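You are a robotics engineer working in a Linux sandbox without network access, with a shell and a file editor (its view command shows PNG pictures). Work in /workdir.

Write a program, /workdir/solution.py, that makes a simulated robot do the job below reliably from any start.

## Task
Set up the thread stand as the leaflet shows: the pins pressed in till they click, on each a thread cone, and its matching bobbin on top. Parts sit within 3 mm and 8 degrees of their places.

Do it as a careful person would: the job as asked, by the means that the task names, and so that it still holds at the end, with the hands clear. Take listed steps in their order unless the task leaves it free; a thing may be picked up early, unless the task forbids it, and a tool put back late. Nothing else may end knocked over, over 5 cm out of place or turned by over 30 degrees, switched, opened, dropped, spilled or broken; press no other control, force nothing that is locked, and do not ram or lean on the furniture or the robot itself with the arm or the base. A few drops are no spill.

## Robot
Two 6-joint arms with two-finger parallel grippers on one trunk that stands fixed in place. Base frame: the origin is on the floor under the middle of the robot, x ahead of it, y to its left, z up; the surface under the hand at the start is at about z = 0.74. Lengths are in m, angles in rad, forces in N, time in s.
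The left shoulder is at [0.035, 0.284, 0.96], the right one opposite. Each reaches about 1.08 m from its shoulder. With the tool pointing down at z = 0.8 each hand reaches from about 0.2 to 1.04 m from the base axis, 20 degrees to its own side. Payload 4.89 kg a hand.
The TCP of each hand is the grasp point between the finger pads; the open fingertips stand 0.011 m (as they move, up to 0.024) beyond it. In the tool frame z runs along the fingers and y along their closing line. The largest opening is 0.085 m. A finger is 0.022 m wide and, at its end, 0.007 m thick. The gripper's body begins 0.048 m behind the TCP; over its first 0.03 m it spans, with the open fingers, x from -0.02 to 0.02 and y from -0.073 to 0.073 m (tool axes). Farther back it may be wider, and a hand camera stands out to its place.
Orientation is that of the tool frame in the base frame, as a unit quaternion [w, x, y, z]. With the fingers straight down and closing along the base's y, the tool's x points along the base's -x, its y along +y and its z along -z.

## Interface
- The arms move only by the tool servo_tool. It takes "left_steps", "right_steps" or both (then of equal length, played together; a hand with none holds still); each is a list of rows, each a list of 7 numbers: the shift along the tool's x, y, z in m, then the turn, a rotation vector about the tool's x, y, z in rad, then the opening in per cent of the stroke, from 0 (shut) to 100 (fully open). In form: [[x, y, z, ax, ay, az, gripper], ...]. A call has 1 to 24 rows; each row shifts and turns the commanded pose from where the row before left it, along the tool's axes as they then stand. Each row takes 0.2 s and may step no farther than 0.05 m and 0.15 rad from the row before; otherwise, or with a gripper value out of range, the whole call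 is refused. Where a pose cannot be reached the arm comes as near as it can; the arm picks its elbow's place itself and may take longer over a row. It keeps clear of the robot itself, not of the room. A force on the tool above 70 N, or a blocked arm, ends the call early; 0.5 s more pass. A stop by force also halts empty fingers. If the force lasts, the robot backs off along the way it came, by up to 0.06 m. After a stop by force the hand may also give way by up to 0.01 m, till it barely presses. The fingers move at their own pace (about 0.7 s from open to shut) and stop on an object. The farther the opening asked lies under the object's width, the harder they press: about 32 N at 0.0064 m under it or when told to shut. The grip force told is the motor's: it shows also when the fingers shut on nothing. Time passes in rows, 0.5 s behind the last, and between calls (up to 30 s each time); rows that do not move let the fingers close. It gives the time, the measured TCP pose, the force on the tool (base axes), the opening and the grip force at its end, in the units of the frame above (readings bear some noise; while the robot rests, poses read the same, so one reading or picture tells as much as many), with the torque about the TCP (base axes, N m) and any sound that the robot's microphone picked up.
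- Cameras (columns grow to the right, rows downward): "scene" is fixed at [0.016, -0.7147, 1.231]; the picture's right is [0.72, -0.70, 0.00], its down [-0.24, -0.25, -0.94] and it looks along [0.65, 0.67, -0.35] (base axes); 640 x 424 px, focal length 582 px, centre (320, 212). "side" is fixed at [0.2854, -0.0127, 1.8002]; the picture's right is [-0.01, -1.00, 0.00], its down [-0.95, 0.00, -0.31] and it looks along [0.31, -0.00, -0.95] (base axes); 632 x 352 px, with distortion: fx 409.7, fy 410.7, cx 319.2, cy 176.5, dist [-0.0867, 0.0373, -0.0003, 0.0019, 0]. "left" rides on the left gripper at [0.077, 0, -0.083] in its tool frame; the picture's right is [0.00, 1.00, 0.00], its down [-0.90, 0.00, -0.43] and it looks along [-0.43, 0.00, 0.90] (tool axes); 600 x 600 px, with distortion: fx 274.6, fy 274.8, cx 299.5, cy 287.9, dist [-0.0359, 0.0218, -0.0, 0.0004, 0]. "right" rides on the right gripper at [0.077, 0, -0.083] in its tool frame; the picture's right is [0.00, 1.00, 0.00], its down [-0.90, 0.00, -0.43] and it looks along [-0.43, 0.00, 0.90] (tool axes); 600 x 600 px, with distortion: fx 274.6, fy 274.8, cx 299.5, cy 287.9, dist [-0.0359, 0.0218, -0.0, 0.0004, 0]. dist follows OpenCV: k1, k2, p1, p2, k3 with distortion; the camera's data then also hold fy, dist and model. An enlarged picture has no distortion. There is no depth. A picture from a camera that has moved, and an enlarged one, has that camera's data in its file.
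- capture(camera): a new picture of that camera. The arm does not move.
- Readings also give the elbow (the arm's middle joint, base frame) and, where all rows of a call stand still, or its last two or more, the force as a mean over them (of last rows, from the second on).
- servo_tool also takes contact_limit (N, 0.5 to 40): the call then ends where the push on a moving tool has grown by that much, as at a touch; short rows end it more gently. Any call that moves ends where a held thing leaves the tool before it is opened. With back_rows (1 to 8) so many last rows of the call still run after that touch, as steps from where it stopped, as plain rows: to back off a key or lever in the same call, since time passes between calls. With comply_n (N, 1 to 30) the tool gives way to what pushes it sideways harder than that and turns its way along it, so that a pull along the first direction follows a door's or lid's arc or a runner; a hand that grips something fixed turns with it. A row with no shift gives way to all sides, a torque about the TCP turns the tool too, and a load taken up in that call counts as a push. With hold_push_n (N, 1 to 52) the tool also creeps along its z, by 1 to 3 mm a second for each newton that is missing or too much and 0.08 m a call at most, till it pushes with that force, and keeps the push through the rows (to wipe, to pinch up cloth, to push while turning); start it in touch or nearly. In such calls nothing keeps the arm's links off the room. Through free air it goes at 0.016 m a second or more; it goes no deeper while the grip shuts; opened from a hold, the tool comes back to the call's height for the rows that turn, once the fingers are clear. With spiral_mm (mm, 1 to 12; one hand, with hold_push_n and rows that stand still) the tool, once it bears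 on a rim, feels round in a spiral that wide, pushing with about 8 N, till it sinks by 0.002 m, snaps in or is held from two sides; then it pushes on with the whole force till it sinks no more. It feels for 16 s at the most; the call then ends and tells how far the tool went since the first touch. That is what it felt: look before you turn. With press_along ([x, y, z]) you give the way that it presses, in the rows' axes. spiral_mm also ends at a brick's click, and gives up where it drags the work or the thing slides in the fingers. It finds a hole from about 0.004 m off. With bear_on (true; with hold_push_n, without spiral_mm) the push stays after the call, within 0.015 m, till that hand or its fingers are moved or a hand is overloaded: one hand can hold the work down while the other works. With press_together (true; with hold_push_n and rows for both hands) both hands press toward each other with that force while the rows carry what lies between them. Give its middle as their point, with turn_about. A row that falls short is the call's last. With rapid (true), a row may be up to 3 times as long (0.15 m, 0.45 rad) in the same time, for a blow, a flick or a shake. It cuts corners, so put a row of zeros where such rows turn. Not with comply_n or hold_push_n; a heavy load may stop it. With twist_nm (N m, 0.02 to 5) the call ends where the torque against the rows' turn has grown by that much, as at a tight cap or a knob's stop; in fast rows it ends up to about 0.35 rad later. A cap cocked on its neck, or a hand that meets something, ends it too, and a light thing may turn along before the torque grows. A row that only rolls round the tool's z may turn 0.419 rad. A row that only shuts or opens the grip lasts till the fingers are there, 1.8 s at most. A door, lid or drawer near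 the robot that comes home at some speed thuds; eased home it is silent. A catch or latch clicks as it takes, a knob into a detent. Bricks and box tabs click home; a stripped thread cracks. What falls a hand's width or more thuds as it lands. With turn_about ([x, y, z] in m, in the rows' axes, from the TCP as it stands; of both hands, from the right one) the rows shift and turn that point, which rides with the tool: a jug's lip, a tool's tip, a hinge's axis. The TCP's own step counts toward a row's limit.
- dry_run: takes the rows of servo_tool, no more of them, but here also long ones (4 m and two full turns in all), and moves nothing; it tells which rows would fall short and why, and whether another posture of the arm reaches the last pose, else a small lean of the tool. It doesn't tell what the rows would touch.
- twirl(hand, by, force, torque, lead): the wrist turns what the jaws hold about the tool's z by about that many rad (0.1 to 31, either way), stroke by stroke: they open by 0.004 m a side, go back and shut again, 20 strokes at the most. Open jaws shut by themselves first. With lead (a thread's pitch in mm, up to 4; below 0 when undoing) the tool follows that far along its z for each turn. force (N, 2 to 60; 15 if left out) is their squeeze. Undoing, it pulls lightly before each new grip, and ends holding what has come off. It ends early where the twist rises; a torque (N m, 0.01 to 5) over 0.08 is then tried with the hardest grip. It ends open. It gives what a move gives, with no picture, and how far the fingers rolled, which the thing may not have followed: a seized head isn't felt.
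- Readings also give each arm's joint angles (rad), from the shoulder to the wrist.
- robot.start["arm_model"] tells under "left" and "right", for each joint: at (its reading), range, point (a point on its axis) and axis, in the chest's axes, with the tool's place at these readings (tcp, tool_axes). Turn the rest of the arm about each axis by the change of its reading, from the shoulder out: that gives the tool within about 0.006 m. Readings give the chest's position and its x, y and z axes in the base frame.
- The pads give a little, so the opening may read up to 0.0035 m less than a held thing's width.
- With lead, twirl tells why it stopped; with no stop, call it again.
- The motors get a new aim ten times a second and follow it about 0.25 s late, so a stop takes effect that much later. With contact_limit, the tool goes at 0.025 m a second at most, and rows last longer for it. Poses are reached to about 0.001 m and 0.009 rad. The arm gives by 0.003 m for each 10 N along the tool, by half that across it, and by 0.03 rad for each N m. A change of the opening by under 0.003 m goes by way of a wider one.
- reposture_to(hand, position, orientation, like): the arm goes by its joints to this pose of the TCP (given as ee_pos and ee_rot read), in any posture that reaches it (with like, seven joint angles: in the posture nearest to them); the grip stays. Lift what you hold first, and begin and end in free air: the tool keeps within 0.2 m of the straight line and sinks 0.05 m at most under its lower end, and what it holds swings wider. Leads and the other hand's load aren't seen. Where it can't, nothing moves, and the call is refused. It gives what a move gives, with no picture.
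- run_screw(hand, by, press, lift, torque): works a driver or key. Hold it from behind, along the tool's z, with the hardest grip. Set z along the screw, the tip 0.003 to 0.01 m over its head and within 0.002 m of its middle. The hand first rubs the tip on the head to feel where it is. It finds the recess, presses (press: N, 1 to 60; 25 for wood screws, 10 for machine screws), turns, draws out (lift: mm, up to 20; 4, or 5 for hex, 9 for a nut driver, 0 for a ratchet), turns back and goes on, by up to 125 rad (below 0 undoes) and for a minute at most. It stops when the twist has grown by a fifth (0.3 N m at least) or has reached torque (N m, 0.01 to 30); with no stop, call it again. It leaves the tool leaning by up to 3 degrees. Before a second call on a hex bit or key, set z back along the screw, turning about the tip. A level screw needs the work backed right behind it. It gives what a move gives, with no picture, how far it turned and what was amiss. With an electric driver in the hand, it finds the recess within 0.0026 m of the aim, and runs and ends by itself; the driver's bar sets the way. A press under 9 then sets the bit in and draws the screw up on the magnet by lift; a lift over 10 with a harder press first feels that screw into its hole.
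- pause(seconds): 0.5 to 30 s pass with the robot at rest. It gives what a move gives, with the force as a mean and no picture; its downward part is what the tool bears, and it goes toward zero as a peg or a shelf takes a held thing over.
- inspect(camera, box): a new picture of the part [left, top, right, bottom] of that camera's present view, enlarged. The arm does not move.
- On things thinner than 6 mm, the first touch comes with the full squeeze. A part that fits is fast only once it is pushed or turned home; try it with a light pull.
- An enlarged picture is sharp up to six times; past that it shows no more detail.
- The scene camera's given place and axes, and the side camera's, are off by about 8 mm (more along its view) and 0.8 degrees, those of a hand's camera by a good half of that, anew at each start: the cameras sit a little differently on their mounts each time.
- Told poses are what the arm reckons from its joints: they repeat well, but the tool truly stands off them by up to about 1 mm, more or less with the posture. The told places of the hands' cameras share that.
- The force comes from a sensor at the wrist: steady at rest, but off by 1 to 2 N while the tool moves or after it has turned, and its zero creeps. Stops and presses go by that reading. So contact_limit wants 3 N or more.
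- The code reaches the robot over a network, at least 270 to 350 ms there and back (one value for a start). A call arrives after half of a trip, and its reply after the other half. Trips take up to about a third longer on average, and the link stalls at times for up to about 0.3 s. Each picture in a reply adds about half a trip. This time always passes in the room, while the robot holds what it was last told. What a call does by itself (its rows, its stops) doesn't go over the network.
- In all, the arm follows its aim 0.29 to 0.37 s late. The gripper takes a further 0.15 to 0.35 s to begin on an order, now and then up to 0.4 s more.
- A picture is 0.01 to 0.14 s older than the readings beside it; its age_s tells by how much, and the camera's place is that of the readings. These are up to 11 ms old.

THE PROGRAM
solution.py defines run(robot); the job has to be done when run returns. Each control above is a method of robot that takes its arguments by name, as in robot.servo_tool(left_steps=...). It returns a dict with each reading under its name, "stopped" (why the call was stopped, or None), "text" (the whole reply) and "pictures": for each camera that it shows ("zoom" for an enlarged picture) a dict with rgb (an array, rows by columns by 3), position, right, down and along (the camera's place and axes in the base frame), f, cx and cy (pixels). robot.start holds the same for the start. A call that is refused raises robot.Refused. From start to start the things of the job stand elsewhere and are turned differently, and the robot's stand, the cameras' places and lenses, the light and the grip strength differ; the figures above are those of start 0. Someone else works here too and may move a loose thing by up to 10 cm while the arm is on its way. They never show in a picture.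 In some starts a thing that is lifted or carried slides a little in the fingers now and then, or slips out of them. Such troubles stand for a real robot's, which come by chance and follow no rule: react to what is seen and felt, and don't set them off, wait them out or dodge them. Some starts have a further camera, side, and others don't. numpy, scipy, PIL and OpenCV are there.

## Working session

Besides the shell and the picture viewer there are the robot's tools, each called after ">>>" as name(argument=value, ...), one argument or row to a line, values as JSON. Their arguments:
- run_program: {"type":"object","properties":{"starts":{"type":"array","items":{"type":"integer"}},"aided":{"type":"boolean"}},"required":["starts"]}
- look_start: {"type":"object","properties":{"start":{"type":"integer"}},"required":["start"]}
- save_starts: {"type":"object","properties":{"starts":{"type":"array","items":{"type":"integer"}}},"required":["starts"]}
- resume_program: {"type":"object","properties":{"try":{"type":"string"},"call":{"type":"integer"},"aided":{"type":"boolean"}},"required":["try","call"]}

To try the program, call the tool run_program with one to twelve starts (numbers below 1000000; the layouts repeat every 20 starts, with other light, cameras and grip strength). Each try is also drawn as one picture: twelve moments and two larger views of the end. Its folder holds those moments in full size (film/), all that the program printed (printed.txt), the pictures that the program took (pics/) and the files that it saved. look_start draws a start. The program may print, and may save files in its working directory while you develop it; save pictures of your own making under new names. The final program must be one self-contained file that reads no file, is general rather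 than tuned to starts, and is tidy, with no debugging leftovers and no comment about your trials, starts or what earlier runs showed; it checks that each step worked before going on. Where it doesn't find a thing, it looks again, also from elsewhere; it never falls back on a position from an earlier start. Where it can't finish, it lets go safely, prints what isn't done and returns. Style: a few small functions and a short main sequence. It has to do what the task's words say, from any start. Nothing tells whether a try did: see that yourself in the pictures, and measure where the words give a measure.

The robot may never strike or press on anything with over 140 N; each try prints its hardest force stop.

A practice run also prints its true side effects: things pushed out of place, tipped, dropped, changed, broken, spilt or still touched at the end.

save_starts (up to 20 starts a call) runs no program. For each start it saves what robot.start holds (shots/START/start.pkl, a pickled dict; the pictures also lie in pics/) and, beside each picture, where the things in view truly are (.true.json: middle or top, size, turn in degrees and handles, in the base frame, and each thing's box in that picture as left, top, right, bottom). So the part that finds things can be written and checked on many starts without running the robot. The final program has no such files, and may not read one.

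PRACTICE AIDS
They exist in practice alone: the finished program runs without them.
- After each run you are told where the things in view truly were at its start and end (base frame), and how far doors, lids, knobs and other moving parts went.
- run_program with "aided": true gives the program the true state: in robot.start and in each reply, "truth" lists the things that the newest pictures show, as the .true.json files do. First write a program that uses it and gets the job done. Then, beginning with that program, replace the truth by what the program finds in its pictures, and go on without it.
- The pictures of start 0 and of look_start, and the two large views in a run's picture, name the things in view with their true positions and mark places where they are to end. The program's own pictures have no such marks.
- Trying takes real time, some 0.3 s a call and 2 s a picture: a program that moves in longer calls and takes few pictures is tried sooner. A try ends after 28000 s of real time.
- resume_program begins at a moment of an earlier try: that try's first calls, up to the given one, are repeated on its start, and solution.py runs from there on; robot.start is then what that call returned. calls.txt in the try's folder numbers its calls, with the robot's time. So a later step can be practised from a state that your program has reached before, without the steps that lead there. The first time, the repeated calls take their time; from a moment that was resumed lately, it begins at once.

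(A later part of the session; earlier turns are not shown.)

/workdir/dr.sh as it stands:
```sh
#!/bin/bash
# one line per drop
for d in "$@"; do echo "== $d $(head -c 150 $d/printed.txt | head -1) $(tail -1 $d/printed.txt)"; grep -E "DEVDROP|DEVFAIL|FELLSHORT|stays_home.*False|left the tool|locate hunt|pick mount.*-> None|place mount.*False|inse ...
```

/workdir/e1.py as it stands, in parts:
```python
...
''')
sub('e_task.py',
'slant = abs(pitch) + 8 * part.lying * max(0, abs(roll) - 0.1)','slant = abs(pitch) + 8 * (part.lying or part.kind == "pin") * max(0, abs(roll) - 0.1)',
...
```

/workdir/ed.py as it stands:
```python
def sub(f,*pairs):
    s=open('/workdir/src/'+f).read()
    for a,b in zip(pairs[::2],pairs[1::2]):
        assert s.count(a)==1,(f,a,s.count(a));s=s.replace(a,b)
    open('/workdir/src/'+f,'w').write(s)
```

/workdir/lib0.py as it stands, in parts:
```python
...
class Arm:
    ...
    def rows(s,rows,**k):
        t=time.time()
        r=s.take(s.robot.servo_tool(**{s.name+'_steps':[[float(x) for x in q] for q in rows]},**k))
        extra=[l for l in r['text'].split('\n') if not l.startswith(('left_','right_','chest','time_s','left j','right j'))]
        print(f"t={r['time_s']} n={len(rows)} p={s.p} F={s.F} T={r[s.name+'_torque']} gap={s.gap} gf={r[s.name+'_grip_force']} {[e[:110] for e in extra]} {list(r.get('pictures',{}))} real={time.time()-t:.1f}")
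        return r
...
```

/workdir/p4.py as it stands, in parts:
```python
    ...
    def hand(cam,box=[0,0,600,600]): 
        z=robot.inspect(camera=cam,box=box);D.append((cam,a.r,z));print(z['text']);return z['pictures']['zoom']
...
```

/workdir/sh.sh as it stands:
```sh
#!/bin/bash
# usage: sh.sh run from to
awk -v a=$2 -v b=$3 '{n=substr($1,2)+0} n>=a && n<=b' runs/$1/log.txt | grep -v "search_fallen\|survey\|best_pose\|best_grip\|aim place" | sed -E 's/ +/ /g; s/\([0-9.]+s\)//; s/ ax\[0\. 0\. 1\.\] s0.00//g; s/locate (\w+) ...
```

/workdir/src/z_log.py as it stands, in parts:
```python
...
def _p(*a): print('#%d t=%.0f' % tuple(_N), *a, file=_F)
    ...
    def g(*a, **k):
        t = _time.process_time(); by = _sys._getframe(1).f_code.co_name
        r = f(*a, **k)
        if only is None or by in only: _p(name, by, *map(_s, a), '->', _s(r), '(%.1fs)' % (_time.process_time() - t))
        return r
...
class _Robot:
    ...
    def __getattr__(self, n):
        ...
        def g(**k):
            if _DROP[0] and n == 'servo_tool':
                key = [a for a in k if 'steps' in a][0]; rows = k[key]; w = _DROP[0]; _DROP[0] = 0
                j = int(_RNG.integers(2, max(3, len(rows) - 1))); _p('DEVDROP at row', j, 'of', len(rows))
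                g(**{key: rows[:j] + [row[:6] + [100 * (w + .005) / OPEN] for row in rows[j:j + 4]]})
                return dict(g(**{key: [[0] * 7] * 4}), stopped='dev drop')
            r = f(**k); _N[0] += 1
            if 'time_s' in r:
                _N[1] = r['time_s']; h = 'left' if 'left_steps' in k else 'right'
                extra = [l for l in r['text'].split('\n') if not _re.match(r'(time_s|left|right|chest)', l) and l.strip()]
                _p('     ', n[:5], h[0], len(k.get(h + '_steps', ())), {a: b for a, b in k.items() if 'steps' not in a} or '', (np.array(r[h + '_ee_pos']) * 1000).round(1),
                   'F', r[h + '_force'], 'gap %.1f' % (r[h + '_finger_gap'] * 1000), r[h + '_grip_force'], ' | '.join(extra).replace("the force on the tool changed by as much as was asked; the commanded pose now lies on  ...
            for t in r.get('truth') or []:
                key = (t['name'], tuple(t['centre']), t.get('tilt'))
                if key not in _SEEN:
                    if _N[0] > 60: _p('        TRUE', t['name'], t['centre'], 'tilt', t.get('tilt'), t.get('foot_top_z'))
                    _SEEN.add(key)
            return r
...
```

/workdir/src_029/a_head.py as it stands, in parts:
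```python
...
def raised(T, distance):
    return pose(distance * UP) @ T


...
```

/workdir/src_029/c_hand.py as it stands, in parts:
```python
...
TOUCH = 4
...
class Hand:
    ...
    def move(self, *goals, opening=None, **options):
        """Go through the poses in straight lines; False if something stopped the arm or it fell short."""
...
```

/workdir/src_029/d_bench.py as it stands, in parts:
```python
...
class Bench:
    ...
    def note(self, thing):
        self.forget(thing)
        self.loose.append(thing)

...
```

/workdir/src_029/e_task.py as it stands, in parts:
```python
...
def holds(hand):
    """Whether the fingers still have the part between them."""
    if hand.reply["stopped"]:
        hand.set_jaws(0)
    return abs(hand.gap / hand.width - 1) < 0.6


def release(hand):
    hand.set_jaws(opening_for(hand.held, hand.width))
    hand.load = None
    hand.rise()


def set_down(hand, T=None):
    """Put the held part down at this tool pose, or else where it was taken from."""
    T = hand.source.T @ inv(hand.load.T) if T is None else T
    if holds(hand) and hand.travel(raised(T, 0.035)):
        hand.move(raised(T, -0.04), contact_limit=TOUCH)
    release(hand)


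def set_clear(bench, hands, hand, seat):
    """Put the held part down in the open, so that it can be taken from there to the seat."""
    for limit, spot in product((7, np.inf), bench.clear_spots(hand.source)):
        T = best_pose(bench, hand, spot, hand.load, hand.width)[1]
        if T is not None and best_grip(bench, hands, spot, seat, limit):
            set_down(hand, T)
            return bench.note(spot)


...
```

>>> run_program(
  starts=[4,6,9,11,16,17],
)

```text
start 4: the program ran to its end; ended at 682 s after 236 calls; force stops 0; side effects: none; picture: runs/029_start4/film.png
truly, at the start (base frame, m): red thread cone middle [0.617, 0.252, 0.771], turned -86.0 degrees; large red bobbin middle [0.549, -0.073, 0.749], turned 147.0 degrees; orange thread cone middle [0.723, 0.189, 0.771], turned 23.0 degrees; large orange bobbin middle [0.886, -0.023, 0.749], turned 13.0 degrees; yellow thread cone middle [0.56, 0.328, 0.771], turned 160.0 degrees; large yellow bobbin middle [0.605, -0.136, 0.749], turned 2.0 degrees; green thread cone middle [0.873, 0.263, 0.771], turned -85.0 degrees; large green bobbin middle [0.648, -0.239, 0.749], turned 100.0 degrees; blue thread cone middle [0.839, 0.349, 0.771], turned 132.0 degrees; large blue bobbin middle [0.637, -0.001, 0.749], turned 29.0 degrees; purple thread cone middle [0.57, 0.014, 0.771], turned -85.0 degrees; large purple bobbin middle [0.625, 0.127, 0.749], turned 174.0 degrees; spool pin middle [0.788, -0.167, 0.798], turned -90.0 degrees; spool pin middle [0.788, -0.215, 0.798], turned -90.0 degrees; spool pin middle [0.788, -0.263, 0.798], turned -90.0 degrees; spool pin middle [0.836, -0.167, 0.798], turned -90.0 degrees
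truly, at the end (base frame, m): red thread cone middle [0.617, 0.252, 0.771], turned -86.0 degrees; large red bobbin middle [0.549, -0.073, 0.749], turned 147.0 degrees; orange thread cone middle [0.723, 0.189, 0.771], turned 23.0 degrees; large orange bobbin middle [0.886, -0.023, 0.749], turned 13.0 degrees; yellow thread cone middle [0.56, 0.328, 0.771], turned 160.0 degrees; large yellow bobbin middle [0.605, -0.136, 0.749], turned 2.0 degrees; green thread cone middle [0.873, 0.263, 0.771], turned -85.0 degrees; large green bobbin middle [0.648, -0.239, 0.749], turned 100.0 degrees; blue thread cone middle [0.839, 0.349, 0.771], turned 132.0 degrees; large blue bobbin middle [0.637, -0.001, 0.749], turned 29.0 degrees; purple thread cone middle [0.57, 0.014, 0.771], turned -85.0 degrees; large purple bobbin middle [0.625, 0.127, 0.749], turned 174.0 degrees; spool pin middle [0.704, 0.02, 0.803], turned 30.0 degrees; spool pin middle [0.772, 0.02, 0.825], turned -169.0 degrees; spool pin middle [0.704, 0.094, 0.803], turned -64.0 degrees; spool pin middle [0.771, 0.094, 0.824], turned -135.0 degrees
Stopped: DEV END.
Not done: red cone, orange cone, yellow cone, green cone, blue cone, purple cone, red bobbin, orange bobbin, yellow bobbin, green bobbin, blue bobbin, purple bobbin
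t [236, 682.1] cpu 257

start 6: the program ran to its end; ended at 849 s after 264 calls; force stops 0; side effects: none; picture: runs/029_start6/film.png
truly, at the start (base frame, m): red thread cone middle [0.762, 0.064, 0.771], turned 4.0 degrees; large red bobbin middle [0.463, -0.31, 0.749], turned 108.0 degrees; orange thread cone middle [0.715, 0.28, 0.771], turned 52.0 degrees; large orange bobbin middle [0.504, -0.137, 0.749], turned -117.0 degrees; yellow thread cone middle [0.791, 0.0, 0.771], turned 72.0 degrees; large yellow bobbin middle [0.749, -0.099, 0.749], turned 70.0 degrees; green thread cone middle [0.463, 0.174, 0.771], turned 91.0 degrees; large green bobbin middle [0.785, -0.247, 0.749], turned -89.0 degrees; blue thread cone middle [0.579, 0.342, 0.771], turned -20.0 degrees; large blue bobbin middle [0.451, 0.048, 0.749], turned -16.0 degrees; purple thread cone middle [0.743, 0.174, 0.771], turned -164.0 degrees; large purple bobbin middle [0.526, -0.032, 0.749], turned -167.0 degrees; spool pin middle [0.688, -0.167, 0.798], turned -90.0 degrees; spool pin middle [0.688, -0.215, 0.798], turned -90.0 degrees; spool pin middle [0.688, -0.263, 0.798], turned -90.0 degrees; spool pin middle [0.736, -0.167, 0.798], turned -90.0 degrees
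truly, at the end (base frame, m): red thread cone middle [0.762, 0.064, 0.771], turned 4.0 degrees; large red bobbin middle [0.463, -0.31, 0.749], turned 108.0 degrees; orange thread cone middle [0.715, 0.28, 0.771], turned 52.0 degrees; large orange bobbin middle [0.504, -0.137, 0.749], turned -117.0 degrees; yellow thread cone middle [0.791, 0.0, 0.771], turned 72.0 degrees; large yellow bobbin middle [0.749, -0.099, 0.749], turned 70.0 degrees; green thread cone middle [0.463, 0.174, 0.771], turned 91.0 degrees; large green bobbin middle [0.785, -0.247, 0.749], turned -89.0 degrees; blue thread cone middle [0.579, 0.342, 0.771], turned -20.0 degrees; large blue bobbin middle [0.451, 0.048, 0.749], turned -16.0 degrees; purple thread cone middle [0.743, 0.174, 0.771], turned -164.0 degrees; large purple bobbin middle [0.526, -0.032, 0.749], turned -167.0 degrees; spool pin middle [0.603, 0.094, 0.803], turned -180.0 degrees; spool pin middle [0.605, -0.054, 0.802], turned -86.0 degrees; spool pin middle [0.604, 0.02, 0.803], turned 90.0 degrees; spool pin middle [0.671, 0.094, 0.824], turned -90.0 degrees
Stopped: DEV END.
Not done: red cone, orange cone, yellow cone, green cone, blue cone, purple cone, red bobbin, orange bobbin, yellow bobbin, green bobbin, blue bobbin, purple bobbin
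t [264, 848.8] cpu 320

start 9: the program ran to its end; ended at 847 s after 265 calls; force stops 0; side effects: none; picture: runs/029_start9/film.png
truly, at the start (base frame, m): red thread cone middle [0.516, 0.284, 0.771], turned 150.0 degrees; large red bobbin middle [0.559, -0.31, 0.749], turned 177.0 degrees; orange thread cone middle [0.461, 0.016, 0.771], turned 88.0 degrees; large orange bobbin middle [0.459, 0.082, 0.749], turned -47.0 degrees; yellow thread cone middle [0.785, 0.295, 0.771], turned -66.0 degrees; large yellow bobbin middle [0.562, -0.245, 0.749], turned -89.0 degrees; green thread cone middle [0.615, 0.133, 0.771], turned 65.0 degrees; large green bobbin middle [0.715, -0.403, 0.749], turned 135.0 degrees; blue thread cone middle [0.786, 0.173, 0.771], turned 6.0 degrees; large blue bobbin middle [0.441, -0.114, 0.748], turned -156.0 degrees; purple thread cone middle [0.663, 0.325, 0.771], turned -165.0 degrees; large purple bobbin middle [0.516, -0.362, 0.749], turned 141.0 degrees; spool pin middle [0.688, -0.217, 0.798], turned -90.0 degrees; spool pin middle [0.688, -0.265, 0.798], turned -90.0 degrees; spool pin middle [0.688, -0.313, 0.798], turned -90.0 degrees; spool pin middle [0.736, -0.217, 0.798], turned -90.0 degrees
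truly, at the end (base frame, m): red thread cone middle [0.516, 0.284, 0.771], turned 150.0 degrees; large red bobbin middle [0.559, -0.31, 0.749], turned 177.0 degrees; orange thread cone middle [0.461, 0.016, 0.771], turned 88.0 degrees; large orange bobbin middle [0.459, 0.082, 0.749], turned -47.0 degrees; yellow thread cone middle [0.785, 0.295, 0.771], turned -66.0 degrees; large yellow bobbin middle [0.562, -0.245, 0.749], turned -89.0 degrees; green thread cone middle [0.615, 0.133, 0.771], turned 65.0 degrees; large green bobbin middle [0.715, -0.403, 0.749], turned 135.0 degrees; blue thread cone middle [0.786, 0.173, 0.771], turned 6.0 degrees; large blue bobbin middle [0.441, -0.114, 0.748], turned -156.0 degrees; purple thread cone middle [0.663, 0.325, 0.771], turned -165.0 degrees; large purple bobbin middle [0.516, -0.362, 0.749], turned 141.0 degrees; spool pin middle [0.671, 0.044, 0.825], turned -146.0 degrees; spool pin middle [0.671, -0.03, 0.824], turned -90.0 degrees; spool pin middle [0.603, 0.044, 0.803], turned -73.0 degrees; spool pin middle [0.603, -0.03, 0.803], turned 151.0 degrees
Stopped: DEV END.
Not done: red cone, orange cone, yellow cone, green cone, blue cone, purple cone, red bobbin, orange bobbin, yellow bobbin, green bobbin, blue bobbin, purple bobbin
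t [265, 847.1] cpu 331

start 11: the program ran to its end; ended at 1153 s after 324 calls; force stops 0; side effects: none; picture: runs/029_start11/film.png
truly, at the start (base frame, m): red thread cone middle [0.487, 0.305, 0.771], turned -161.0 degrees; large red bobbin middle [0.734, -0.374, 0.749], turned -50.0 degrees; orange thread cone middle [0.628, 0.2, 0.771], turned -95.0 degrees; large orange bobbin middle [0.456, 0.095, 0.749], turned -23.0 degrees; yellow thread cone middle [0.48, 0.212, 0.771], turned 69.0 degrees; large yellow bobbin middle [0.618, -0.369, 0.749], turned -167.0 degrees; green thread cone middle [0.646, 0.123, 0.771], turned 177.0 degrees; large green bobbin middle [0.485, -0.175, 0.749], turned 46.0 degrees; blue thread cone middle [0.774, 0.298, 0.771], turned 92.0 degrees; large blue bobbin middle [0.53, 0.11, 0.749], turned 35.0 degrees; purple thread cone middle [0.475, -0.001, 0.771], turned -121.0 degrees; large purple bobbin middle [0.541, -0.114, 0.749], turned -8.0 degrees; spool pin middle [0.688, -0.217, 0.798], turned -90.0 degrees; spool pin middle [0.688, -0.265, 0.798], turned -90.0 degrees; spool pin middle [0.688, -0.313, 0.798], turned -90.0 degrees; spool pin middle [0.736, -0.217, 0.798], turned -90.0 degrees
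truly, at the end (base frame, m): red thread cone middle [0.487, 0.305, 0.771], turned -161.0 degrees; large red bobbin middle [0.734, -0.374, 0.749], turned -50.0 degrees; orange thread cone middle [0.628, 0.2, 0.771], turned -95.0 degrees; large orange bobbin middle [0.456, 0.095, 0.749], turned -23.0 degrees; yellow thread cone middle [0.48, 0.212, 0.771], turned 69.0 degrees; large yellow bobbin middle [0.618, -0.369, 0.749], turned -167.0 degrees; green thread cone middle [0.646, 0.123, 0.771], turned 177.0 degrees; large green bobbin middle [0.485, -0.175, 0.749], turned 46.0 degrees; blue thread cone middle [0.774, 0.298, 0.771], turned 92.0 degrees; large blue bobbin middle [0.53, 0.11, 0.749], turned 35.0 degrees; purple thread cone middle [0.475, -0.001, 0.771], turned -121.0 degrees; large purple bobbin middle [0.541, -0.114, 0.749], turned -8.0 degrees; spool pin middle [0.604, -0.03, 0.803], turned 34.0 degrees; spool pin middle [0.672, -0.104, 0.825], turned 87.0 degrees; spool pin middle [0.604, 0.044, 0.803], turned 169.0 degrees; spool pin middle [0.671, 0.044, 0.824], turned -105.0 degrees
Stopped: DEV END.
Not done: red cone, orange cone, yellow cone, green cone, blue cone, purple cone, red bobbin, orange bobbin, yellow bobbin, green bobbin, blue bobbin, purple bobbin
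t [324, 1153.0] cpu 526

start 16: the program ran to its end; ended at 780 s after 237 calls; force stops 0; side effects: none; picture: runs/029_start16/film.png
truly, at the start (base frame, m): red thread cone middle [0.44, -0.07, 0.77], turned 78.0 degrees; large red bobbin middle [0.792, -0.342, 0.749], turned -2.0 degrees; orange thread cone middle [0.76, -0.132, 0.771], turned 26.0 degrees; large orange bobbin middle [0.626, -0.374, 0.749], turned 10.0 degrees; yellow thread cone middle [0.789, 0.227, 0.771], turned 15.0 degrees; large yellow bobbin middle [0.491, -0.181, 0.749], turned 1.0 degrees; green thread cone middle [0.531, 0.295, 0.771], turned 12.0 degrees; large green bobbin middle [0.478, -0.234, 0.749], turned 130.0 degrees; blue thread cone middle [0.473, 0.098, 0.771], turned 61.0 degrees; large blue bobbin middle [0.551, -0.301, 0.749], turned -177.0 degrees; purple thread cone middle [0.794, 0.146, 0.771], turned -85.0 degrees; large purple bobbin middle [0.489, -0.323, 0.749], turned -118.0 degrees; spool pin middle [0.688, -0.217, 0.798], turned -90.0 degrees; spool pin middle [0.688, -0.265, 0.798], turned -90.0 degrees; spool pin middle [0.688, -0.313, 0.798], turned -90.0 degrees; spool pin middle [0.736, -0.217, 0.798], turned -90.0 degrees
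truly, at the end (base frame, m): red thread cone middle [0.44, -0.07, 0.77], turned 78.0 degrees; large red bobbin middle [0.792, -0.342, 0.749], turned -2.0 degrees; orange thread cone middle [0.76, -0.132, 0.771], turned 26.0 degrees; large orange bobbin middle [0.626, -0.374, 0.749], turned 10.0 degrees; yellow thread cone middle [0.789, 0.227, 0.771], turned 15.0 degrees; large yellow bobbin middle [0.488, -0.18, 0.749], turned 1.0 degrees; green thread cone middle [0.531, 0.295, 0.771], turned 12.0 degrees; large green bobbin middle [0.478, -0.234, 0.749], turned 130.0 degrees; blue thread cone middle [0.473, 0.098, 0.771], turned 61.0 degrees; large blue bobbin middle [0.551, -0.301, 0.749], turned -177.0 degrees; purple thread cone middle [0.794, 0.146, 0.771], turned -85.0 degrees; large purple bobbin middle [0.489, -0.323, 0.749], turned -118.0 degrees; spool pin middle [0.672, 0.044, 0.825], turned -160.0 degrees; spool pin middle [0.672, -0.03, 0.824], turned -90.0 degrees; spool pin middle [0.672, -0.104, 0.824], turned -91.0 degrees; spool pin middle [0.604, -0.104, 0.803], turned 89.0 degrees
Stopped: DEV END.
Not done: red cone, orange cone, yellow cone, green cone, blue cone, purple cone, red bobbin, orange bobbin, yellow bobbin, green bobbin, blue bobbin, purple bobbin
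t [237, 780.0] cpu 347

start 17: the program ran to its end; ended at 945 s after 278 calls; force stops 0; side effects: none; picture: runs/029_start17/film.png
truly, at the start (base frame, m): red thread cone middle [0.855, 0.374, 0.771], turned 62.0 degrees; large red bobbin middle [0.559, -0.061, 0.749], turned -26.0 degrees; orange thread cone middle [0.555, 0.077, 0.771], turned -177.0 degrees; large orange bobbin middle [0.552, -0.115, 0.749], turned 29.0 degrees; yellow thread cone middle [0.724, 0.393, 0.771], turned -64.0 degrees; large yellow bobbin middle [0.546, -0.005, 0.749], turned 38.0 degrees; green thread cone middle [0.605, 0.292, 0.771], turned 138.0 degrees; large green bobbin middle [0.63, -0.154, 0.749], turned 33.0 degrees; blue thread cone middle [0.577, 0.138, 0.771], turned 93.0 degrees; large blue bobbin middle [0.544, -0.204, 0.749], turned 30.0 degrees; purple thread cone middle [0.801, 0.072, 0.771], turned -131.0 degrees; large purple bobbin middle [0.685, -0.312, 0.748], turned -161.0 degrees; spool pin middle [0.738, -0.117, 0.798], turned -90.0 degrees; spool pin middle [0.738, -0.165, 0.798], turned -90.0 degrees; spool pin middle [0.738, -0.213, 0.798], turned -90.0 degrees; spool pin middle [0.786, -0.117, 0.798], turned -90.0 degrees
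truly, at the end (base frame, m): red thread cone middle [0.855, 0.374, 0.771], turned 62.0 degrees; large red bobbin middle [0.559, -0.061, 0.749], turned -26.0 degrees; orange thread cone middle [0.555, 0.077, 0.771], turned -177.0 degrees; large orange bobbin middle [0.552, -0.115, 0.749], turned 29.0 degrees; yellow thread cone middle [0.724, 0.393, 0.771], turned -64.0 degrees; large yellow bobbin middle [0.546, -0.005, 0.749], turned 38.0 degrees; green thread cone middle [0.605, 0.292, 0.771], turned 138.0 degrees; large green bobbin middle [0.63, -0.154, 0.749], turned 33.0 degrees; blue thread cone middle [0.577, 0.138, 0.771], turned 93.0 degrees; large blue bobbin middle [0.544, -0.204, 0.749], turned 30.0 degrees; purple thread cone middle [0.801, 0.072, 0.771], turned -131.0 degrees; large purple bobbin middle [0.685, -0.312, 0.748], turned -161.0 degrees; spool pin middle [0.653, 0.144, 0.803], turned -135.0 degrees; spool pin middle [0.721, 0.071, 0.825], turned -168.0 degrees; spool pin middle [0.721, -0.003, 0.824], turned -93.0 degrees; spool pin middle [0.72, 0.145, 0.825], turned -44.0 degrees
Stopped: DEV END.
Not done: red cone, orange cone, yellow cone, green cone, blue cone, purple cone, red bobbin, orange bobbin, yellow bobbin, green bobbin, blue bobbin, purple bobbin
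t [278, 944.6] cpu 388
```

```bash
cd /workdir; W=900 ./dr.sh runs/029*; grep -c "heard: snap" runs/029*/log.txt
```

```text
== runs/029_start11 Stopped: DEV END. t [324, 1153.0] cpu 526

#46 DROP at row 11 of 17;#47 heard: thud;#65 LEFT;#67 set_clear;
#90 DROP at row 14 of 16;#112 set_clear;
#154 DROP at row 11 of 20;#155 heard: thud;#177 set_clear;#186 LEFT;#206 set_clear;#226 pick None ;#256 set_clear;
#282 DROP at row 5 of 17;#283 heard: thud;#305 set_clear;

== runs/029_start16 Stopped: DEV END. t [237, 780.0] cpu 347

#46 DROP at row 7 of 17;#47 heard: thud;
#82 DROP at row 3 of 15;#83 heard: thud;
#115 DROP at row 6 of 15;#116 heard: thud;#138 set_clear;
#181 DROP at row 14 of 18;#182 heard: thud;#213 drag_clear;

== runs/029_start17 Stopped: DEV END. t [278, 944.6] cpu 388

#46 DROP at row 13 of 20;#47 heard: thud;#69 set_clear;
#94 DROP at row 5 of 16;#117 insert place right T[715.9 67.8 825.7][ 0.528 -0.51 -0.002] -> False ;
#133 DROP at row 3 of 15;#134 heard: thud;#150 set_clear;#171 set_clear;#174 pick None ;#230 pick None ;
#237 DROP at row 10 of 17;#238 heard: thud;#258 set_clear;

== runs/029_start4 Stopped: DEV END. t [236, 682.1] cpu 257

#46 DROP at row 13 of 18;#47 heard: thud;#69 set_clear;
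#92 DROP at row 14 of 16;#93 heard: thud | stopped in row 12 (right hand): the held thing left the tool; the commanded pose is now the ;
#126 DROP at row 8 of 15;#127 heard: thud;
#162 DROP at row 4 of 20;#163 heard: thud;
#211 DROP at row 13 of 17;#212 heard: thud;

== runs/029_start6 Stopped: DEV END. t [264, 848.8] cpu 320

#47 DROP at row 9 of 17;#48 heard: thud;#70 set_clear;
#94 DROP at row 10 of 16;#95 heard: thud;#116 set_clear;
#139 DROP at row 2 of 16;#165 set_clear;#195 set_clear;#245 set_clear;

== runs/029_start9 Stopped: DEV END. t [265, 847.1] cpu 331

#46 DROP at row 8 of 17;#47 heard: thud;
#82 DROP at row 8 of 15;#83 heard: thud;#104 set_clear;
#127 DROP at row 3 of 15;#128 heard: thud;
#160 DROP at row 3 of 20;#161 heard: thud;#197 set_clear;
#222 DROP at row 12 of 17;#223 heard: thud;#244 set_clear;

runs/029_start11/log.txt:6
runs/029_start16/log.txt:6
runs/029_start17/log.txt:6
runs/029_start4/log.txt:6
runs/029_start6/log.txt:6
runs/029_start9/log.txt:6
```

```bash
cd /workdir && ./sh.sh 029_start17 94 126 170 | grep -v "view"; echo ....; ./sh.sh 029_start17 163 180 170 | grep -v view; echo ....;  ./sh.sh 029_start17 226 237 170 | grep -v view; echo ....; ./sh.sh 029_start11 58 72 170 | grep -v view
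```

```text
#94 r 1 [ 737.7 -164.8 839.4] F [-0.1, 0.8, 0.5] gap 5.6 32.6 
#94 pick -> right 
#94 DEVDROP at row 5 of 16
#95 r 9 [726.9 -6.7 989.6] F [-0.2, 0.1, 0.3] gap 10.9 0.1 
#96 r 4 [726.8 -6.7 989.7] F [-0.3, 0.1, 0.4] gap 0.0 27.0 
#97 r 1 [726.8 -6.7 989.6] F [0.1, 0.3, 0.5] gap 0.0 27.6 
#98 r 1 [726.8 -6.7 989.7] F [-0.3, 0.7, 0.9] gap 19.9 0.1 
#99 r 2 [726.8 -6.7 989.7] F [-0.6, 0.4, 0.7] gap 19.9 0.1 
#100 see_seat -> pin/white@[718. 67.1 773.3] ax[0. 0.003 1. ] s0.21 
#100 sits place right pin/white@[720.3 71.1 775. ] -> False 
#100 place place right pin orange -> False 
#101 r 11 [ 767. -7.3 1019.5] F [-1.8, 0.5, 2.3] gap 19.9 0.1 
#103 r 8 [773.8 -73.6 929.3] F [-1.4, 0.6, 2.8] gap 19.9 0.0 
#104 note pin/white@[ 733.4 -112.5 764.1] ax[-0.117 0.915 0.385] s0.93
#104 choose -> (pin/white@[ 733.4 -112.5 764.1] ax[-0.117 0.915 0.385] s0.93 pin/white@[720.3 71.1 775. ]) 
#105 r 22 [728.6 -67.8 926.2] F [1.6, 0.8, -2.1] gap 14.0 0.0 
#106 pick -> pin/white@[ 733.2 -112.3 763.8] ax[-0.117 0.916 0.384] s0.89 
#107 r 8 [728.9 -67.3 843.7] F [1.4, 0.8, -1.9] gap 14.0 0.1 
#108 pick -> pin/white@[ 733.1 -112.6 763.8] ax[-0.117 0.912 0.393] s0.93 
#109 r 2 [728.6 -67.9 844.3] F [1.4, 1.4, -2.1] gap 14.0 0.1 
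#110 r 3 cl4 [728.5 -68.5 787.9] F [0.1, -0.2, 0.1] gap 14.0 0.1 
#111 r 1 [728.5 -68.5 787.9] F [0.0, -0.3, -0.4] gap 5.9 32.3 
#111 pick -> right 
#112 r 24 [717.1 68.6 866.8] F [-1.7, -1.5, 3.2] gap 5.9 32.5 
#113 r 1 [717.1 68.6 866.8] F [-1.6, -1.8, 3.4] gap 5.9 32.0 
#114 see_load -> pin/white@[719.5 70.8 816.5] ax[-0.002 0.006 1. ] s0.87 
#114 see_load -> pin/white@[719.3 70.7 816.5] ax[0.007 0.01 1. ] s0.87 
#114 aim -> hole/dark@[719.9 70.2 787. ] ax[-0. -0. 1.] s0.99 
#115 r 2 [717.9 67.9 842.6] F [-1.6, -1.9, 3.1] gap 5.9 32.0 
#116 r 1 cl4 [717.8 68. 836.8] F [0.7, 0.0, 0.5] gap 5.9 32.7 stopped in row 1 (right hand): TOUCH
#117 r 1 [717.8 68.1 836.4] F [0.1, 0.3, -0.2] gap 5.9 31.7 
#117 insert place right T[715.9 67.8 825.7][ 0.528 -0.51 -0.002] -> False 
#118 r 10 [717.4 67.6 867.2] F [-0.1, 0.5, 0.3] gap 5.9 32.2 
#119 see_load -> pin/white@[719.5 70.3 817.1] ax[ 0.005 -0.003 1. ] s0.86 
#119 see_load -> pin/white@[719.7 70.3 817.1] ax[-0.003 -0.004 1. ] s0.86 
#119 aim -> hole/dark@[720. 70.5 787. ] ax[0. 0. 1.] s1.00 
#120 r 2 [717.3 67.6 842.3] F [-0.1, 0.1, -0.4] gap 5.9 32.3 
#121 r 1 cl4 [717.9 67.6 831. ] F [0.1, 0.5, -3.9] gap 5.9 31.7 stopped in row 1 (right hand): TOUCH
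#122 r 1 [717.5 67.6 832.3] F [-0.5, 0.1, -2.5] gap 5.9 31.9 
#123 r 2 cl30 [717.6 68.1 825.7] F [-0.6, -2.0, 8.7] gap 5.9 32.1 heard: snap
#124 r 2 [717.1 68.5 825.7] F [-0.4, -0.5, -5.1] gap 5.9 32.2 
#124 insert place right T[716.4 68. 825.7][ 0.525 -0.502 0.003] -> True 
#125 r 1 [717.3 68.6 825.8] F [0.1, 0.1, -0.5] gap 19.9 0.1 
#126 r 4 [717.3 68.4 928.2] F [0.4, -0.6, -0.7] gap 19.9 0.0 
#126 place place right pin orange -> True 
#126 choose -> (pin/white@[ 784.8 -164.6 749. ] ax[ 0.001 -0.004 1. ] s0.93 pin/white@[720. -3.5 775. ]) 
....
#163 r 2 [ 696.4 -146.4 819.2] F [-0.7, 0.5, 0.2] gap 13.6 0.1 
#164 r 3 cl4 [ 696.9 -146.5 769.4] F [0.5, 0.2, 0.8] gap 13.6 0.2 stopped in row 3 (right hand): TOUCH
#165 r 1 [ 696.9 -146.4 769.4] F [0.3, -0.4, 0.5] gap 13.6 0.1 
#166 r 1 [ 696.9 -146.5 769.4] F [0.6, 0.1, 0.1] gap 5.6 32.2 
#166 pick -> right 
#167 r 24 [ 659.6 -183.8 924.6] F [-3.1, 1.6, 4.6] gap 5.6 31.7 
#168 r 7 [ 658. -186. 802.9] F [-3.6, 1.5, 5.0] gap 5.6 32.0 
#169 r 2 cl4 [ 658.1 -186.1 767.6] F [0.7, -0.3, 0.1] gap 5.6 32.0 stopped in row 2 (right hand): TOUCH
#170 r 1 [ 658. -186.1 767.8] F [0.2, 0.0, 0.4] gap 14.0 0.0 
#171 r 5 [ 658.2 -186.1 924.2] F [0.4, 0.3, -0.7] gap 14.0 0.1 
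#171 set_down set_clear right T[ 656.6 -186.3 768.6][-2.304 -0.036 0. ] -> None 
#171 set_clear mount (right left) right pin/white@[720. -3.5 775. ] -> None 
#171 choose -> (pin/white@[ 736.7 -212.4 749. ] ax[-0. -0.001 1. ] s0.93 pin/white@[720. -3.5 775. ]) 
#172 r 24 [ 738.5 -212.3 923.7] F [4.1, -0.4, -5.7] gap 19.9 0.0 
#173 r 2 [ 738.4 -212.3 923.8] F [3.6, -0.6, -5.9] gap 19.9 0.0 
#174 pick -> pin/white@[ 750.6 -214.7 750.4] ax[-0.002 0.001 1. ] s0.59 
#174 pick -> None 
#174 choose -> (pin/white@[ 760.1 -215.3 749. ] ax[ 0. -0.001 1. ] s0.92 pin/white@[720. -3.5 775. ]) 
#175 r 7 [ 761. -215.8 923.5] F [4.2, -0.7, -5.8] gap 19.9 0.1 
#176 pick -> pin/white@[ 760.3 -215.4 748.6] ax[ 0. -0.001 1. ] s0.93 
#177 r 6 [ 761.3 -215.3 886.3] F [4.6, -0.8, -5.4] gap 19.9 0.1 
#178 pick -> pin/white@[ 760.1 -215.4 748.6] ax[ 0.002 -0. 1. ] s0.92 
#179 r 2 [ 761.3 -215.4 886.5] F [4.0, -0.9, -5.9] gap 19.9 0.1 
#180 r 3 cl4 [ 761.4 -215.4 839.2] F [0.3, 0.6, -0.2] gap 19.9 0.1 
....
#226 r 2 [640.1 61.8 820.5] F [0.0, -0.5, -3.8] gap 5.6 32.4 
#226 insert place right T[639. 62.8 819.6][ 0.528 -0.496 0.006] -> True 
#227 r 1 [640. 61.9 821.8] F [0.0, 0.0, 0.2] gap 19.9 0.0 
#228 r 4 [639.9 61.7 928.8] F [-0.2, -0.5, 0.6] gap 19.9 0.0 
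#228 place place right pin blue -> True 
#228 choose -> (pin/white@[ 784.8 -212.3 749. ] ax[-0.002 -0.001 1. ] s0.69 pin/white@[651.7 -3.3 753. ]) 
#229 r 14 [ 784.8 -213.1 927.1] F [-2.2, 1.3, 2.0] gap 19.9 0.1 
#230 pick -> pin/white@[ 796. -213.6 750.2] ax[ 0.003 -0.009 1. ] s0.40 
#230 pick -> None 
#230 choose -> (pin/white@[ 809. -218.3 749. ] ax[ 0. -0.001 1. ] s0.92 pin/white@[651.7 -3.3 753. ]) 
#231 r 7 [ 810.3 -218.1 924.2] F [-2.2, 1.7, 2.3] gap 19.9 0.0 
#232 pick -> pin/white@[ 808.7 -218.2 748.8] ax[ 0. -0.001 1. ] s0.95 
#233 r 6 [ 809.4 -218.7 886.8] F [-1.8, 1.4, 2.0] gap 19.9 0.0 
#234 pick -> pin/white@[ 808.7 -218.2 748.8] ax[ 0. -0.001 1. ] s0.96 
#235 r 2 [ 809.5 -218.8 886.9] F [-1.5, 0.6, 2.3] gap 19.9 0.0 
#236 r 3 cl4 [ 809.6 -218.4 839.3] F [0.0, -0.3, 0.4] gap 19.9 0.2 
#237 r 1 [ 809.6 -218.4 839.4] F [-0.1, -0.3, 0.4] gap 5.9 31.8 
#237 pick -> right 
#237 DEVDROP at row 10 of 17
....
#58 pick -> pin/white@[686.4 104.6 752.1] ax[ 0.386 0.92 -0.069] s0.93 
#59 r 9 [705.2 151.6 798. ] F [-1.8, -1.9, 0.9] gap 14.1 0.1 
#60 pick -> pin/white@[686.7 104.4 752.1] ax[ 0.386 0.92 -0.066] s0.94 
#61 r 2 [705.2 151.3 798.6] F [-2.0, -1.9, 0.9] gap 14.1 0.0 
#62 r 2 cl4 [705.5 151.6 767.3] F [0.0, 0.0, 1.0] gap 14.1 0.1 stopped in row 2 (right hand): TOUCH
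#63 r 1 [705.5 151.6 767.3] F [0.1, -0.1, 0.5] gap 14.1 0.1 
#64 r 1 [705.5 151.7 767.3] F [0.1, -0.2, 0.4] gap 5.9 30.4 
#64 pick -> right 
#65 r 24 [701.7 142.8 924.3] F [-0.2, -0.4, 1.4] gap 0.0 25.6 stopped in row 7 (right hand): the held thing left the tool; the commanded pose is now the measured one
#66 r 1 [701.7 145.1 923.6] F [0.1, 0.3, 0.0] gap 14.1 0.1 
#67 r 2 [701.7 145.1 923.6] F [0.1, 0.1, 0.3] gap 14.1 0.2 
#67 set_down set_clear right T[ 488.3 -309.6 768.7][0.845 0.046 0.001] -> None 
#67 set_clear mount (right left) right pin/white@[670.9 43.5 775. ] -> None 
#67 choose -> (pin/white@[ 736.9 -218.3 749. ] ax[ 0.003 -0.001 1. ] s0.90 pin/white@[670.9 43.5 775. ]) 
#68 r 15 [ 737.1 -215. 922.1] F [0.2, 0.2, -0.2] gap 20.0 0.1 
#69 pick -> pin/white@[ 737. -218.1 749.1] ax[ 0.004 -0.001 1. ] s0.90 
#70 r 6 [ 736.2 -218.7 887.3] F [0.6, 0.3, 0.3] gap 20.0 0.0 
#71 pick -> pin/white@[ 737.1 -218.5 749.2] ax[ 0.003 -0. 1. ] s0.94 
#72 r 2 [ 736.2 -218.7 886.6] F [0.1, 0.0, 0.0] gap 20.0 0.1 
```

```bash
cd /workdir && python - <<'EOF'
from ed import sub
sub('e_task.py','''or else where it was taken from."""''','''or else where it was taken from; False if it fell on the way."""''',
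'''        hand.move(raised(T, -0.04), contact_limit=TOUCH)
    release(hand)
''','''        hand.move(raised(T, -0.04), contact_limit=TOUCH)
    kept = holds(hand)
    release(hand)
    return kept
''',
'''            set_down(hand, T)
            return bench.note(spot)
''','''            if set_down(hand, T):
                bench.note(spot)
            return
''')
sub('z_log.py',"_p('DEVDROP at row', j,","j = int(_RNG.choice([2, 3, len(rows) - 1, len(rows) - 1])) if 'hole' in _KINDS else j; _p('DEVDROP at row', j,",
"for row in rows[j:j + 4]]})","for row in (rows[j:j + 4] if 'hole' not in _KINDS else [[0] * 7] * 3)]})",
"g(**{key: rows[:j] + [","g(**{key: rows[:min(j, 20)] + [")
EOF
./build.sh "'hole','pin'," && python -c "import solution"; cp -r src src_030
```

```text
(no output)
```

>>> run_program(
  starts=[3,7,12,18],
)

```text
start 3: the program ran to its end; ended at 685 s after 268 calls; force stops 0; side effects: none; picture: runs/030_start3/film.png
truly, at the start (base frame, m): red thread cone middle [0.664, 0.248, 0.771], turned 13.0 degrees; large red bobbin middle [0.533, -0.148, 0.749], turned 21.0 degrees; orange thread cone middle [0.774, -0.016, 0.771], turned -142.0 degrees; large orange bobbin middle [0.487, -0.183, 0.749], turned -29.0 degrees; yellow thread cone middle [0.561, 0.262, 0.771], turned 22.0 degrees; large yellow bobbin middle [0.742, -0.109, 0.749], turned 115.0 degrees; green thread cone middle [0.466, 0.076, 0.771], turned -23.0 degrees; large green bobbin middle [0.49, -0.259, 0.749], turned -90.0 degrees; blue thread cone middle [0.451, 0.173, 0.771], turned -64.0 degrees; large blue bobbin middle [0.53, -0.355, 0.749], turned -17.0 degrees; purple thread cone middle [0.679, 0.14, 0.771], turned 141.0 degrees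; large purple bobbin middle [0.465, -0.333, 0.749], turned -53.0 degrees; spool pin middle [0.688, -0.217, 0.798], turned -90.0 degrees; spool pin middle [0.688, -0.265, 0.798], turned -90.0 degrees; spool pin middle [0.688, -0.313, 0.798], turned -90.0 degrees; spool pin middle [0.736, -0.217, 0.798], turned -90.0 degrees
truly, at the end (base frame, m): red thread cone middle [0.664, 0.248, 0.771], turned 13.0 degrees; large red bobbin middle [0.533, -0.148, 0.749], turned 21.0 degrees; orange thread cone middle [0.774, -0.016, 0.771], turned -142.0 degrees; large orange bobbin middle [0.487, -0.183, 0.749], turned -29.0 degrees; yellow thread cone middle [0.561, 0.262, 0.771], turned 22.0 degrees; large yellow bobbin middle [0.742, -0.109, 0.749], turned 115.0 degrees; green thread cone middle [0.466, 0.076, 0.771], turned -23.0 degrees; large green bobbin middle [0.49, -0.259, 0.749], turned -90.0 degrees; blue thread cone middle [0.451, 0.173, 0.771], turned -64.0 degrees; large blue bobbin middle [0.53, -0.355, 0.749], turned -17.0 degrees; purple thread cone middle [0.679, 0.14, 0.771], turned 141.0 degrees; large purple bobbin middle [0.465, -0.333, 0.749], turned -53.0 degrees; spool pin middle [0.672, 0.044, 0.825], turned -123.0 degrees; spool pin middle [0.671, -0.104, 0.824], turned -105.0 degrees; spool pin middle [0.604, -0.029, 0.803], turned -120.0 degrees; spool pin middle [0.671, -0.03, 0.824], turned 92.0 degrees
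Stopped: DEV END.
Not done: red cone, orange cone, yellow cone, green cone, blue cone, purple cone, red bobbin, orange bobbin, yellow bobbin, green bobbin, blue bobbin, purple bobbin
t [268, 684.9] cpu 183

start 7: the program ran to its end; ended at 513 s after 224 calls; force stops 0; side effects: none; picture: runs/030_start7/film.png
truly, at the start (base frame, m): red thread cone middle [0.483, 0.103, 0.771], turned -39.0 degrees; large red bobbin middle [0.638, -0.464, 0.749], turned 178.0 degrees; orange thread cone middle [0.529, 0.196, 0.771], turned -5.0 degrees; large orange bobbin middle [0.449, -0.151, 0.749], turned 29.0 degrees; yellow thread cone middle [0.439, 0.035, 0.77], turned -76.0 degrees; large yellow bobbin middle [0.776, -0.473, 0.749], turned 124.0 degrees; green thread cone middle [0.709, 0.208, 0.771], turned 133.0 degrees; large green bobbin middle [0.474, -0.273, 0.749], turned 4.0 degrees; blue thread cone middle [0.771, -0.151, 0.771], turned -30.0 degrees; large blue bobbin middle [0.699, -0.468, 0.749], turned -174.0 degrees; purple thread cone middle [0.76, -0.243, 0.771], turned -98.0 degrees; large purple bobbin middle [0.532, -0.469, 0.749], turned -38.0 degrees; spool pin middle [0.688, -0.317, 0.798], turned -90.0 degrees; spool pin middle [0.688, -0.365, 0.798], turned -90.0 degrees; spool pin middle [0.688, -0.413, 0.798], turned -90.0 degrees; spool pin middle [0.736, -0.317, 0.798], turned -90.0 degrees
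truly, at the end (base frame, m): red thread cone middle [0.483, 0.103, 0.771], turned -39.0 degrees; large red bobbin middle [0.638, -0.464, 0.749], turned 178.0 degrees; orange thread cone middle [0.529, 0.196, 0.771], turned -5.0 degrees; large orange bobbin middle [0.449, -0.151, 0.749], turned 29.0 degrees; yellow thread cone middle [0.439, 0.035, 0.77], turned -76.0 degrees; large yellow bobbin middle [0.776, -0.473, 0.749], turned 124.0 degrees; green thread cone middle [0.709, 0.208, 0.771], turned 133.0 degrees; large green bobbin middle [0.474, -0.273, 0.749], turned 4.0 degrees; blue thread cone middle [0.771, -0.151, 0.771], turned -30.0 degrees; large blue bobbin middle [0.699, -0.468, 0.749], turned -174.0 degrees; purple thread cone middle [0.76, -0.243, 0.771], turned -98.0 degrees; large purple bobbin middle [0.532, -0.469, 0.749], turned -38.0 degrees; spool pin middle [0.67, -0.056, 0.825], turned -88.0 degrees; spool pin middle [0.67, -0.204, 0.824], turned -45.0 degrees; spool pin middle [0.603, -0.13, 0.802], turned -21.0 degrees; spool pin middle [0.67, -0.13, 0.824], turned -90.0 degrees
Stopped: DEV END.
Not done: red cone, orange cone, yellow cone, green cone, blue cone, purple cone, red bobbin, orange bobbin, yellow bobbin, green bobbin, blue bobbin, purple bobbin
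t [224, 513.4] cpu 102

start 12: the program ran to its end; ended at 566 s after 231 calls; force stops 0; side effects: none; picture: runs/030_start12/film.png
truly, at the start (base frame, m): red thread cone middle [0.736, 0.274, 0.771], turned -71.0 degrees; large red bobbin middle [0.525, -0.48, 0.746], turned 0.0 degrees; orange thread cone middle [0.749, 0.08, 0.771], turned -38.0 degrees; large orange bobbin middle [0.659, -0.437, 0.749], turned 161.0 degrees; yellow thread cone middle [0.572, -0.056, 0.771], turned -97.0 degrees; large yellow bobbin middle [0.843, -0.024, 0.749], turned 143.0 degrees; green thread cone middle [0.695, 0.207, 0.771], turned -151.0 degrees; large green bobbin middle [0.52, -0.136, 0.749], turned 11.0 degrees; blue thread cone middle [0.49, 0.042, 0.77], turned -46.0 degrees; large blue bobbin middle [0.838, -0.35, 0.749], turned -54.0 degrees; purple thread cone middle [0.814, 0.176, 0.771], turned -61.0 degrees; large purple bobbin middle [0.823, -0.121, 0.749], turned 118.0 degrees; spool pin middle [0.738, -0.267, 0.798], turned -90.0 degrees; spool pin middle [0.738, -0.315, 0.798], turned -90.0 degrees; spool pin middle [0.738, -0.363, 0.798], turned -90.0 degrees; spool pin middle [0.786, -0.267, 0.798], turned -90.0 degrees
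truly, at the end (base frame, m): red thread cone middle [0.736, 0.274, 0.771], turned -71.0 degrees; large red bobbin middle [0.525, -0.48, 0.746], turned 0.0 degrees; orange thread cone middle [0.749, 0.08, 0.771], turned -38.0 degrees; large orange bobbin middle [0.659, -0.437, 0.749], turned 161.0 degrees; yellow thread cone middle [0.572, -0.056, 0.771], turned -97.0 degrees; large yellow bobbin middle [0.843, -0.024, 0.749], turned 143.0 degrees; green thread cone middle [0.695, 0.207, 0.771], turned -151.0 degrees; large green bobbin middle [0.52, -0.136, 0.749], turned 11.0 degrees; blue thread cone middle [0.49, 0.042, 0.77], turned -46.0 degrees; large blue bobbin middle [0.838, -0.35, 0.749], turned -54.0 degrees; purple thread cone middle [0.814, 0.176, 0.771], turned -61.0 degrees; large purple bobbin middle [0.823, -0.121, 0.749], turned 118.0 degrees; spool pin middle [0.721, -0.005, 0.825], turned -125.0 degrees; spool pin middle [0.721, -0.079, 0.825], turned -90.0 degrees; spool pin middle [0.654, -0.079, 0.803], turned -71.0 degrees; spool pin middle [0.653, -0.006, 0.803], turned -42.0 degrees
Stopped: DEV END.
Not done: red cone, orange cone, yellow cone, green cone, blue cone, purple cone, red bobbin, orange bobbin, yellow bobbin, green bobbin, blue bobbin, purple bobbin
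t [231, 565.8] cpu 120

start 18: the program ran to its end; ended at 828 s after 279 calls; force stops 0; side effects: none; picture: runs/030_start18/film.png
truly, at the start (base frame, m): red thread cone middle [0.727, 0.269, 0.771], turned -138.0 degrees; large red bobbin middle [0.542, -0.422, 0.749], turned 124.0 degrees; orange thread cone middle [0.49, 0.142, 0.77], turned 50.0 degrees; large orange bobbin middle [0.823, -0.159, 0.749], turned 84.0 degrees; yellow thread cone middle [0.564, -0.132, 0.771], turned -151.0 degrees; large yellow bobbin middle [0.663, -0.354, 0.749], turned 46.0 degrees; green thread cone middle [0.825, -0.029, 0.771], turned 129.0 degrees; large green bobbin middle [0.831, -0.199, 0.749], turned -176.0 degrees; blue thread cone middle [0.797, 0.268, 0.771], turned 81.0 degrees; large blue bobbin middle [0.524, -0.359, 0.749], turned -68.0 degrees; purple thread cone middle [0.702, 0.195, 0.771], turned -116.0 degrees; large purple bobbin middle [0.74, -0.415, 0.749], turned -32.0 degrees; spool pin middle [0.738, -0.267, 0.798], turned -90.0 degrees; spool pin middle [0.738, -0.315, 0.798], turned -90.0 degrees; spool pin middle [0.738, -0.363, 0.798], turned -90.0 degrees; spool pin middle [0.786, -0.267, 0.798], turned -90.0 degrees
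truly, at the end (base frame, m): red thread cone middle [0.731, 0.283, 0.771], turned -138.0 degrees; large red bobbin middle [0.541, -0.407, 0.749], turned 124.0 degrees; orange thread cone middle [0.491, 0.154, 0.77], turned 57.0 degrees; large orange bobbin middle [0.824, -0.146, 0.749], turned 84.0 degrees; yellow thread cone middle [0.565, -0.117, 0.771], turned -151.0 degrees; large yellow bobbin middle [0.662, -0.34, 0.749], turned 45.0 degrees; green thread cone middle [0.827, -0.016, 0.771], turned 128.0 degrees; large green bobbin middle [0.831, -0.186, 0.749], turned -177.0 degrees; blue thread cone middle [0.802, 0.281, 0.771], turned 81.0 degrees; large blue bobbin middle [0.522, -0.344, 0.749], turned -70.0 degrees; purple thread cone middle [0.706, 0.209, 0.771], turned -117.0 degrees; large purple bobbin middle [0.738, -0.401, 0.749], turned -33.0 degrees; spool pin middle [0.723, 0.008, 0.825], turned -91.0 degrees; spool pin middle [0.655, 0.009, 0.803], turned -65.0 degrees; spool pin middle [0.654, -0.065, 0.802], turned -95.0 degrees; spool pin middle [0.722, -0.066, 0.824], turned 109.0 degrees
Stopped: DEV END.
Not done: red cone, orange cone, yellow cone, green cone, blue cone, purple cone, red bobbin, orange bobbin, yellow bobbin, green bobbin, blue bobbin, purple bobbin
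t [279, 827.7] cpu 276
```

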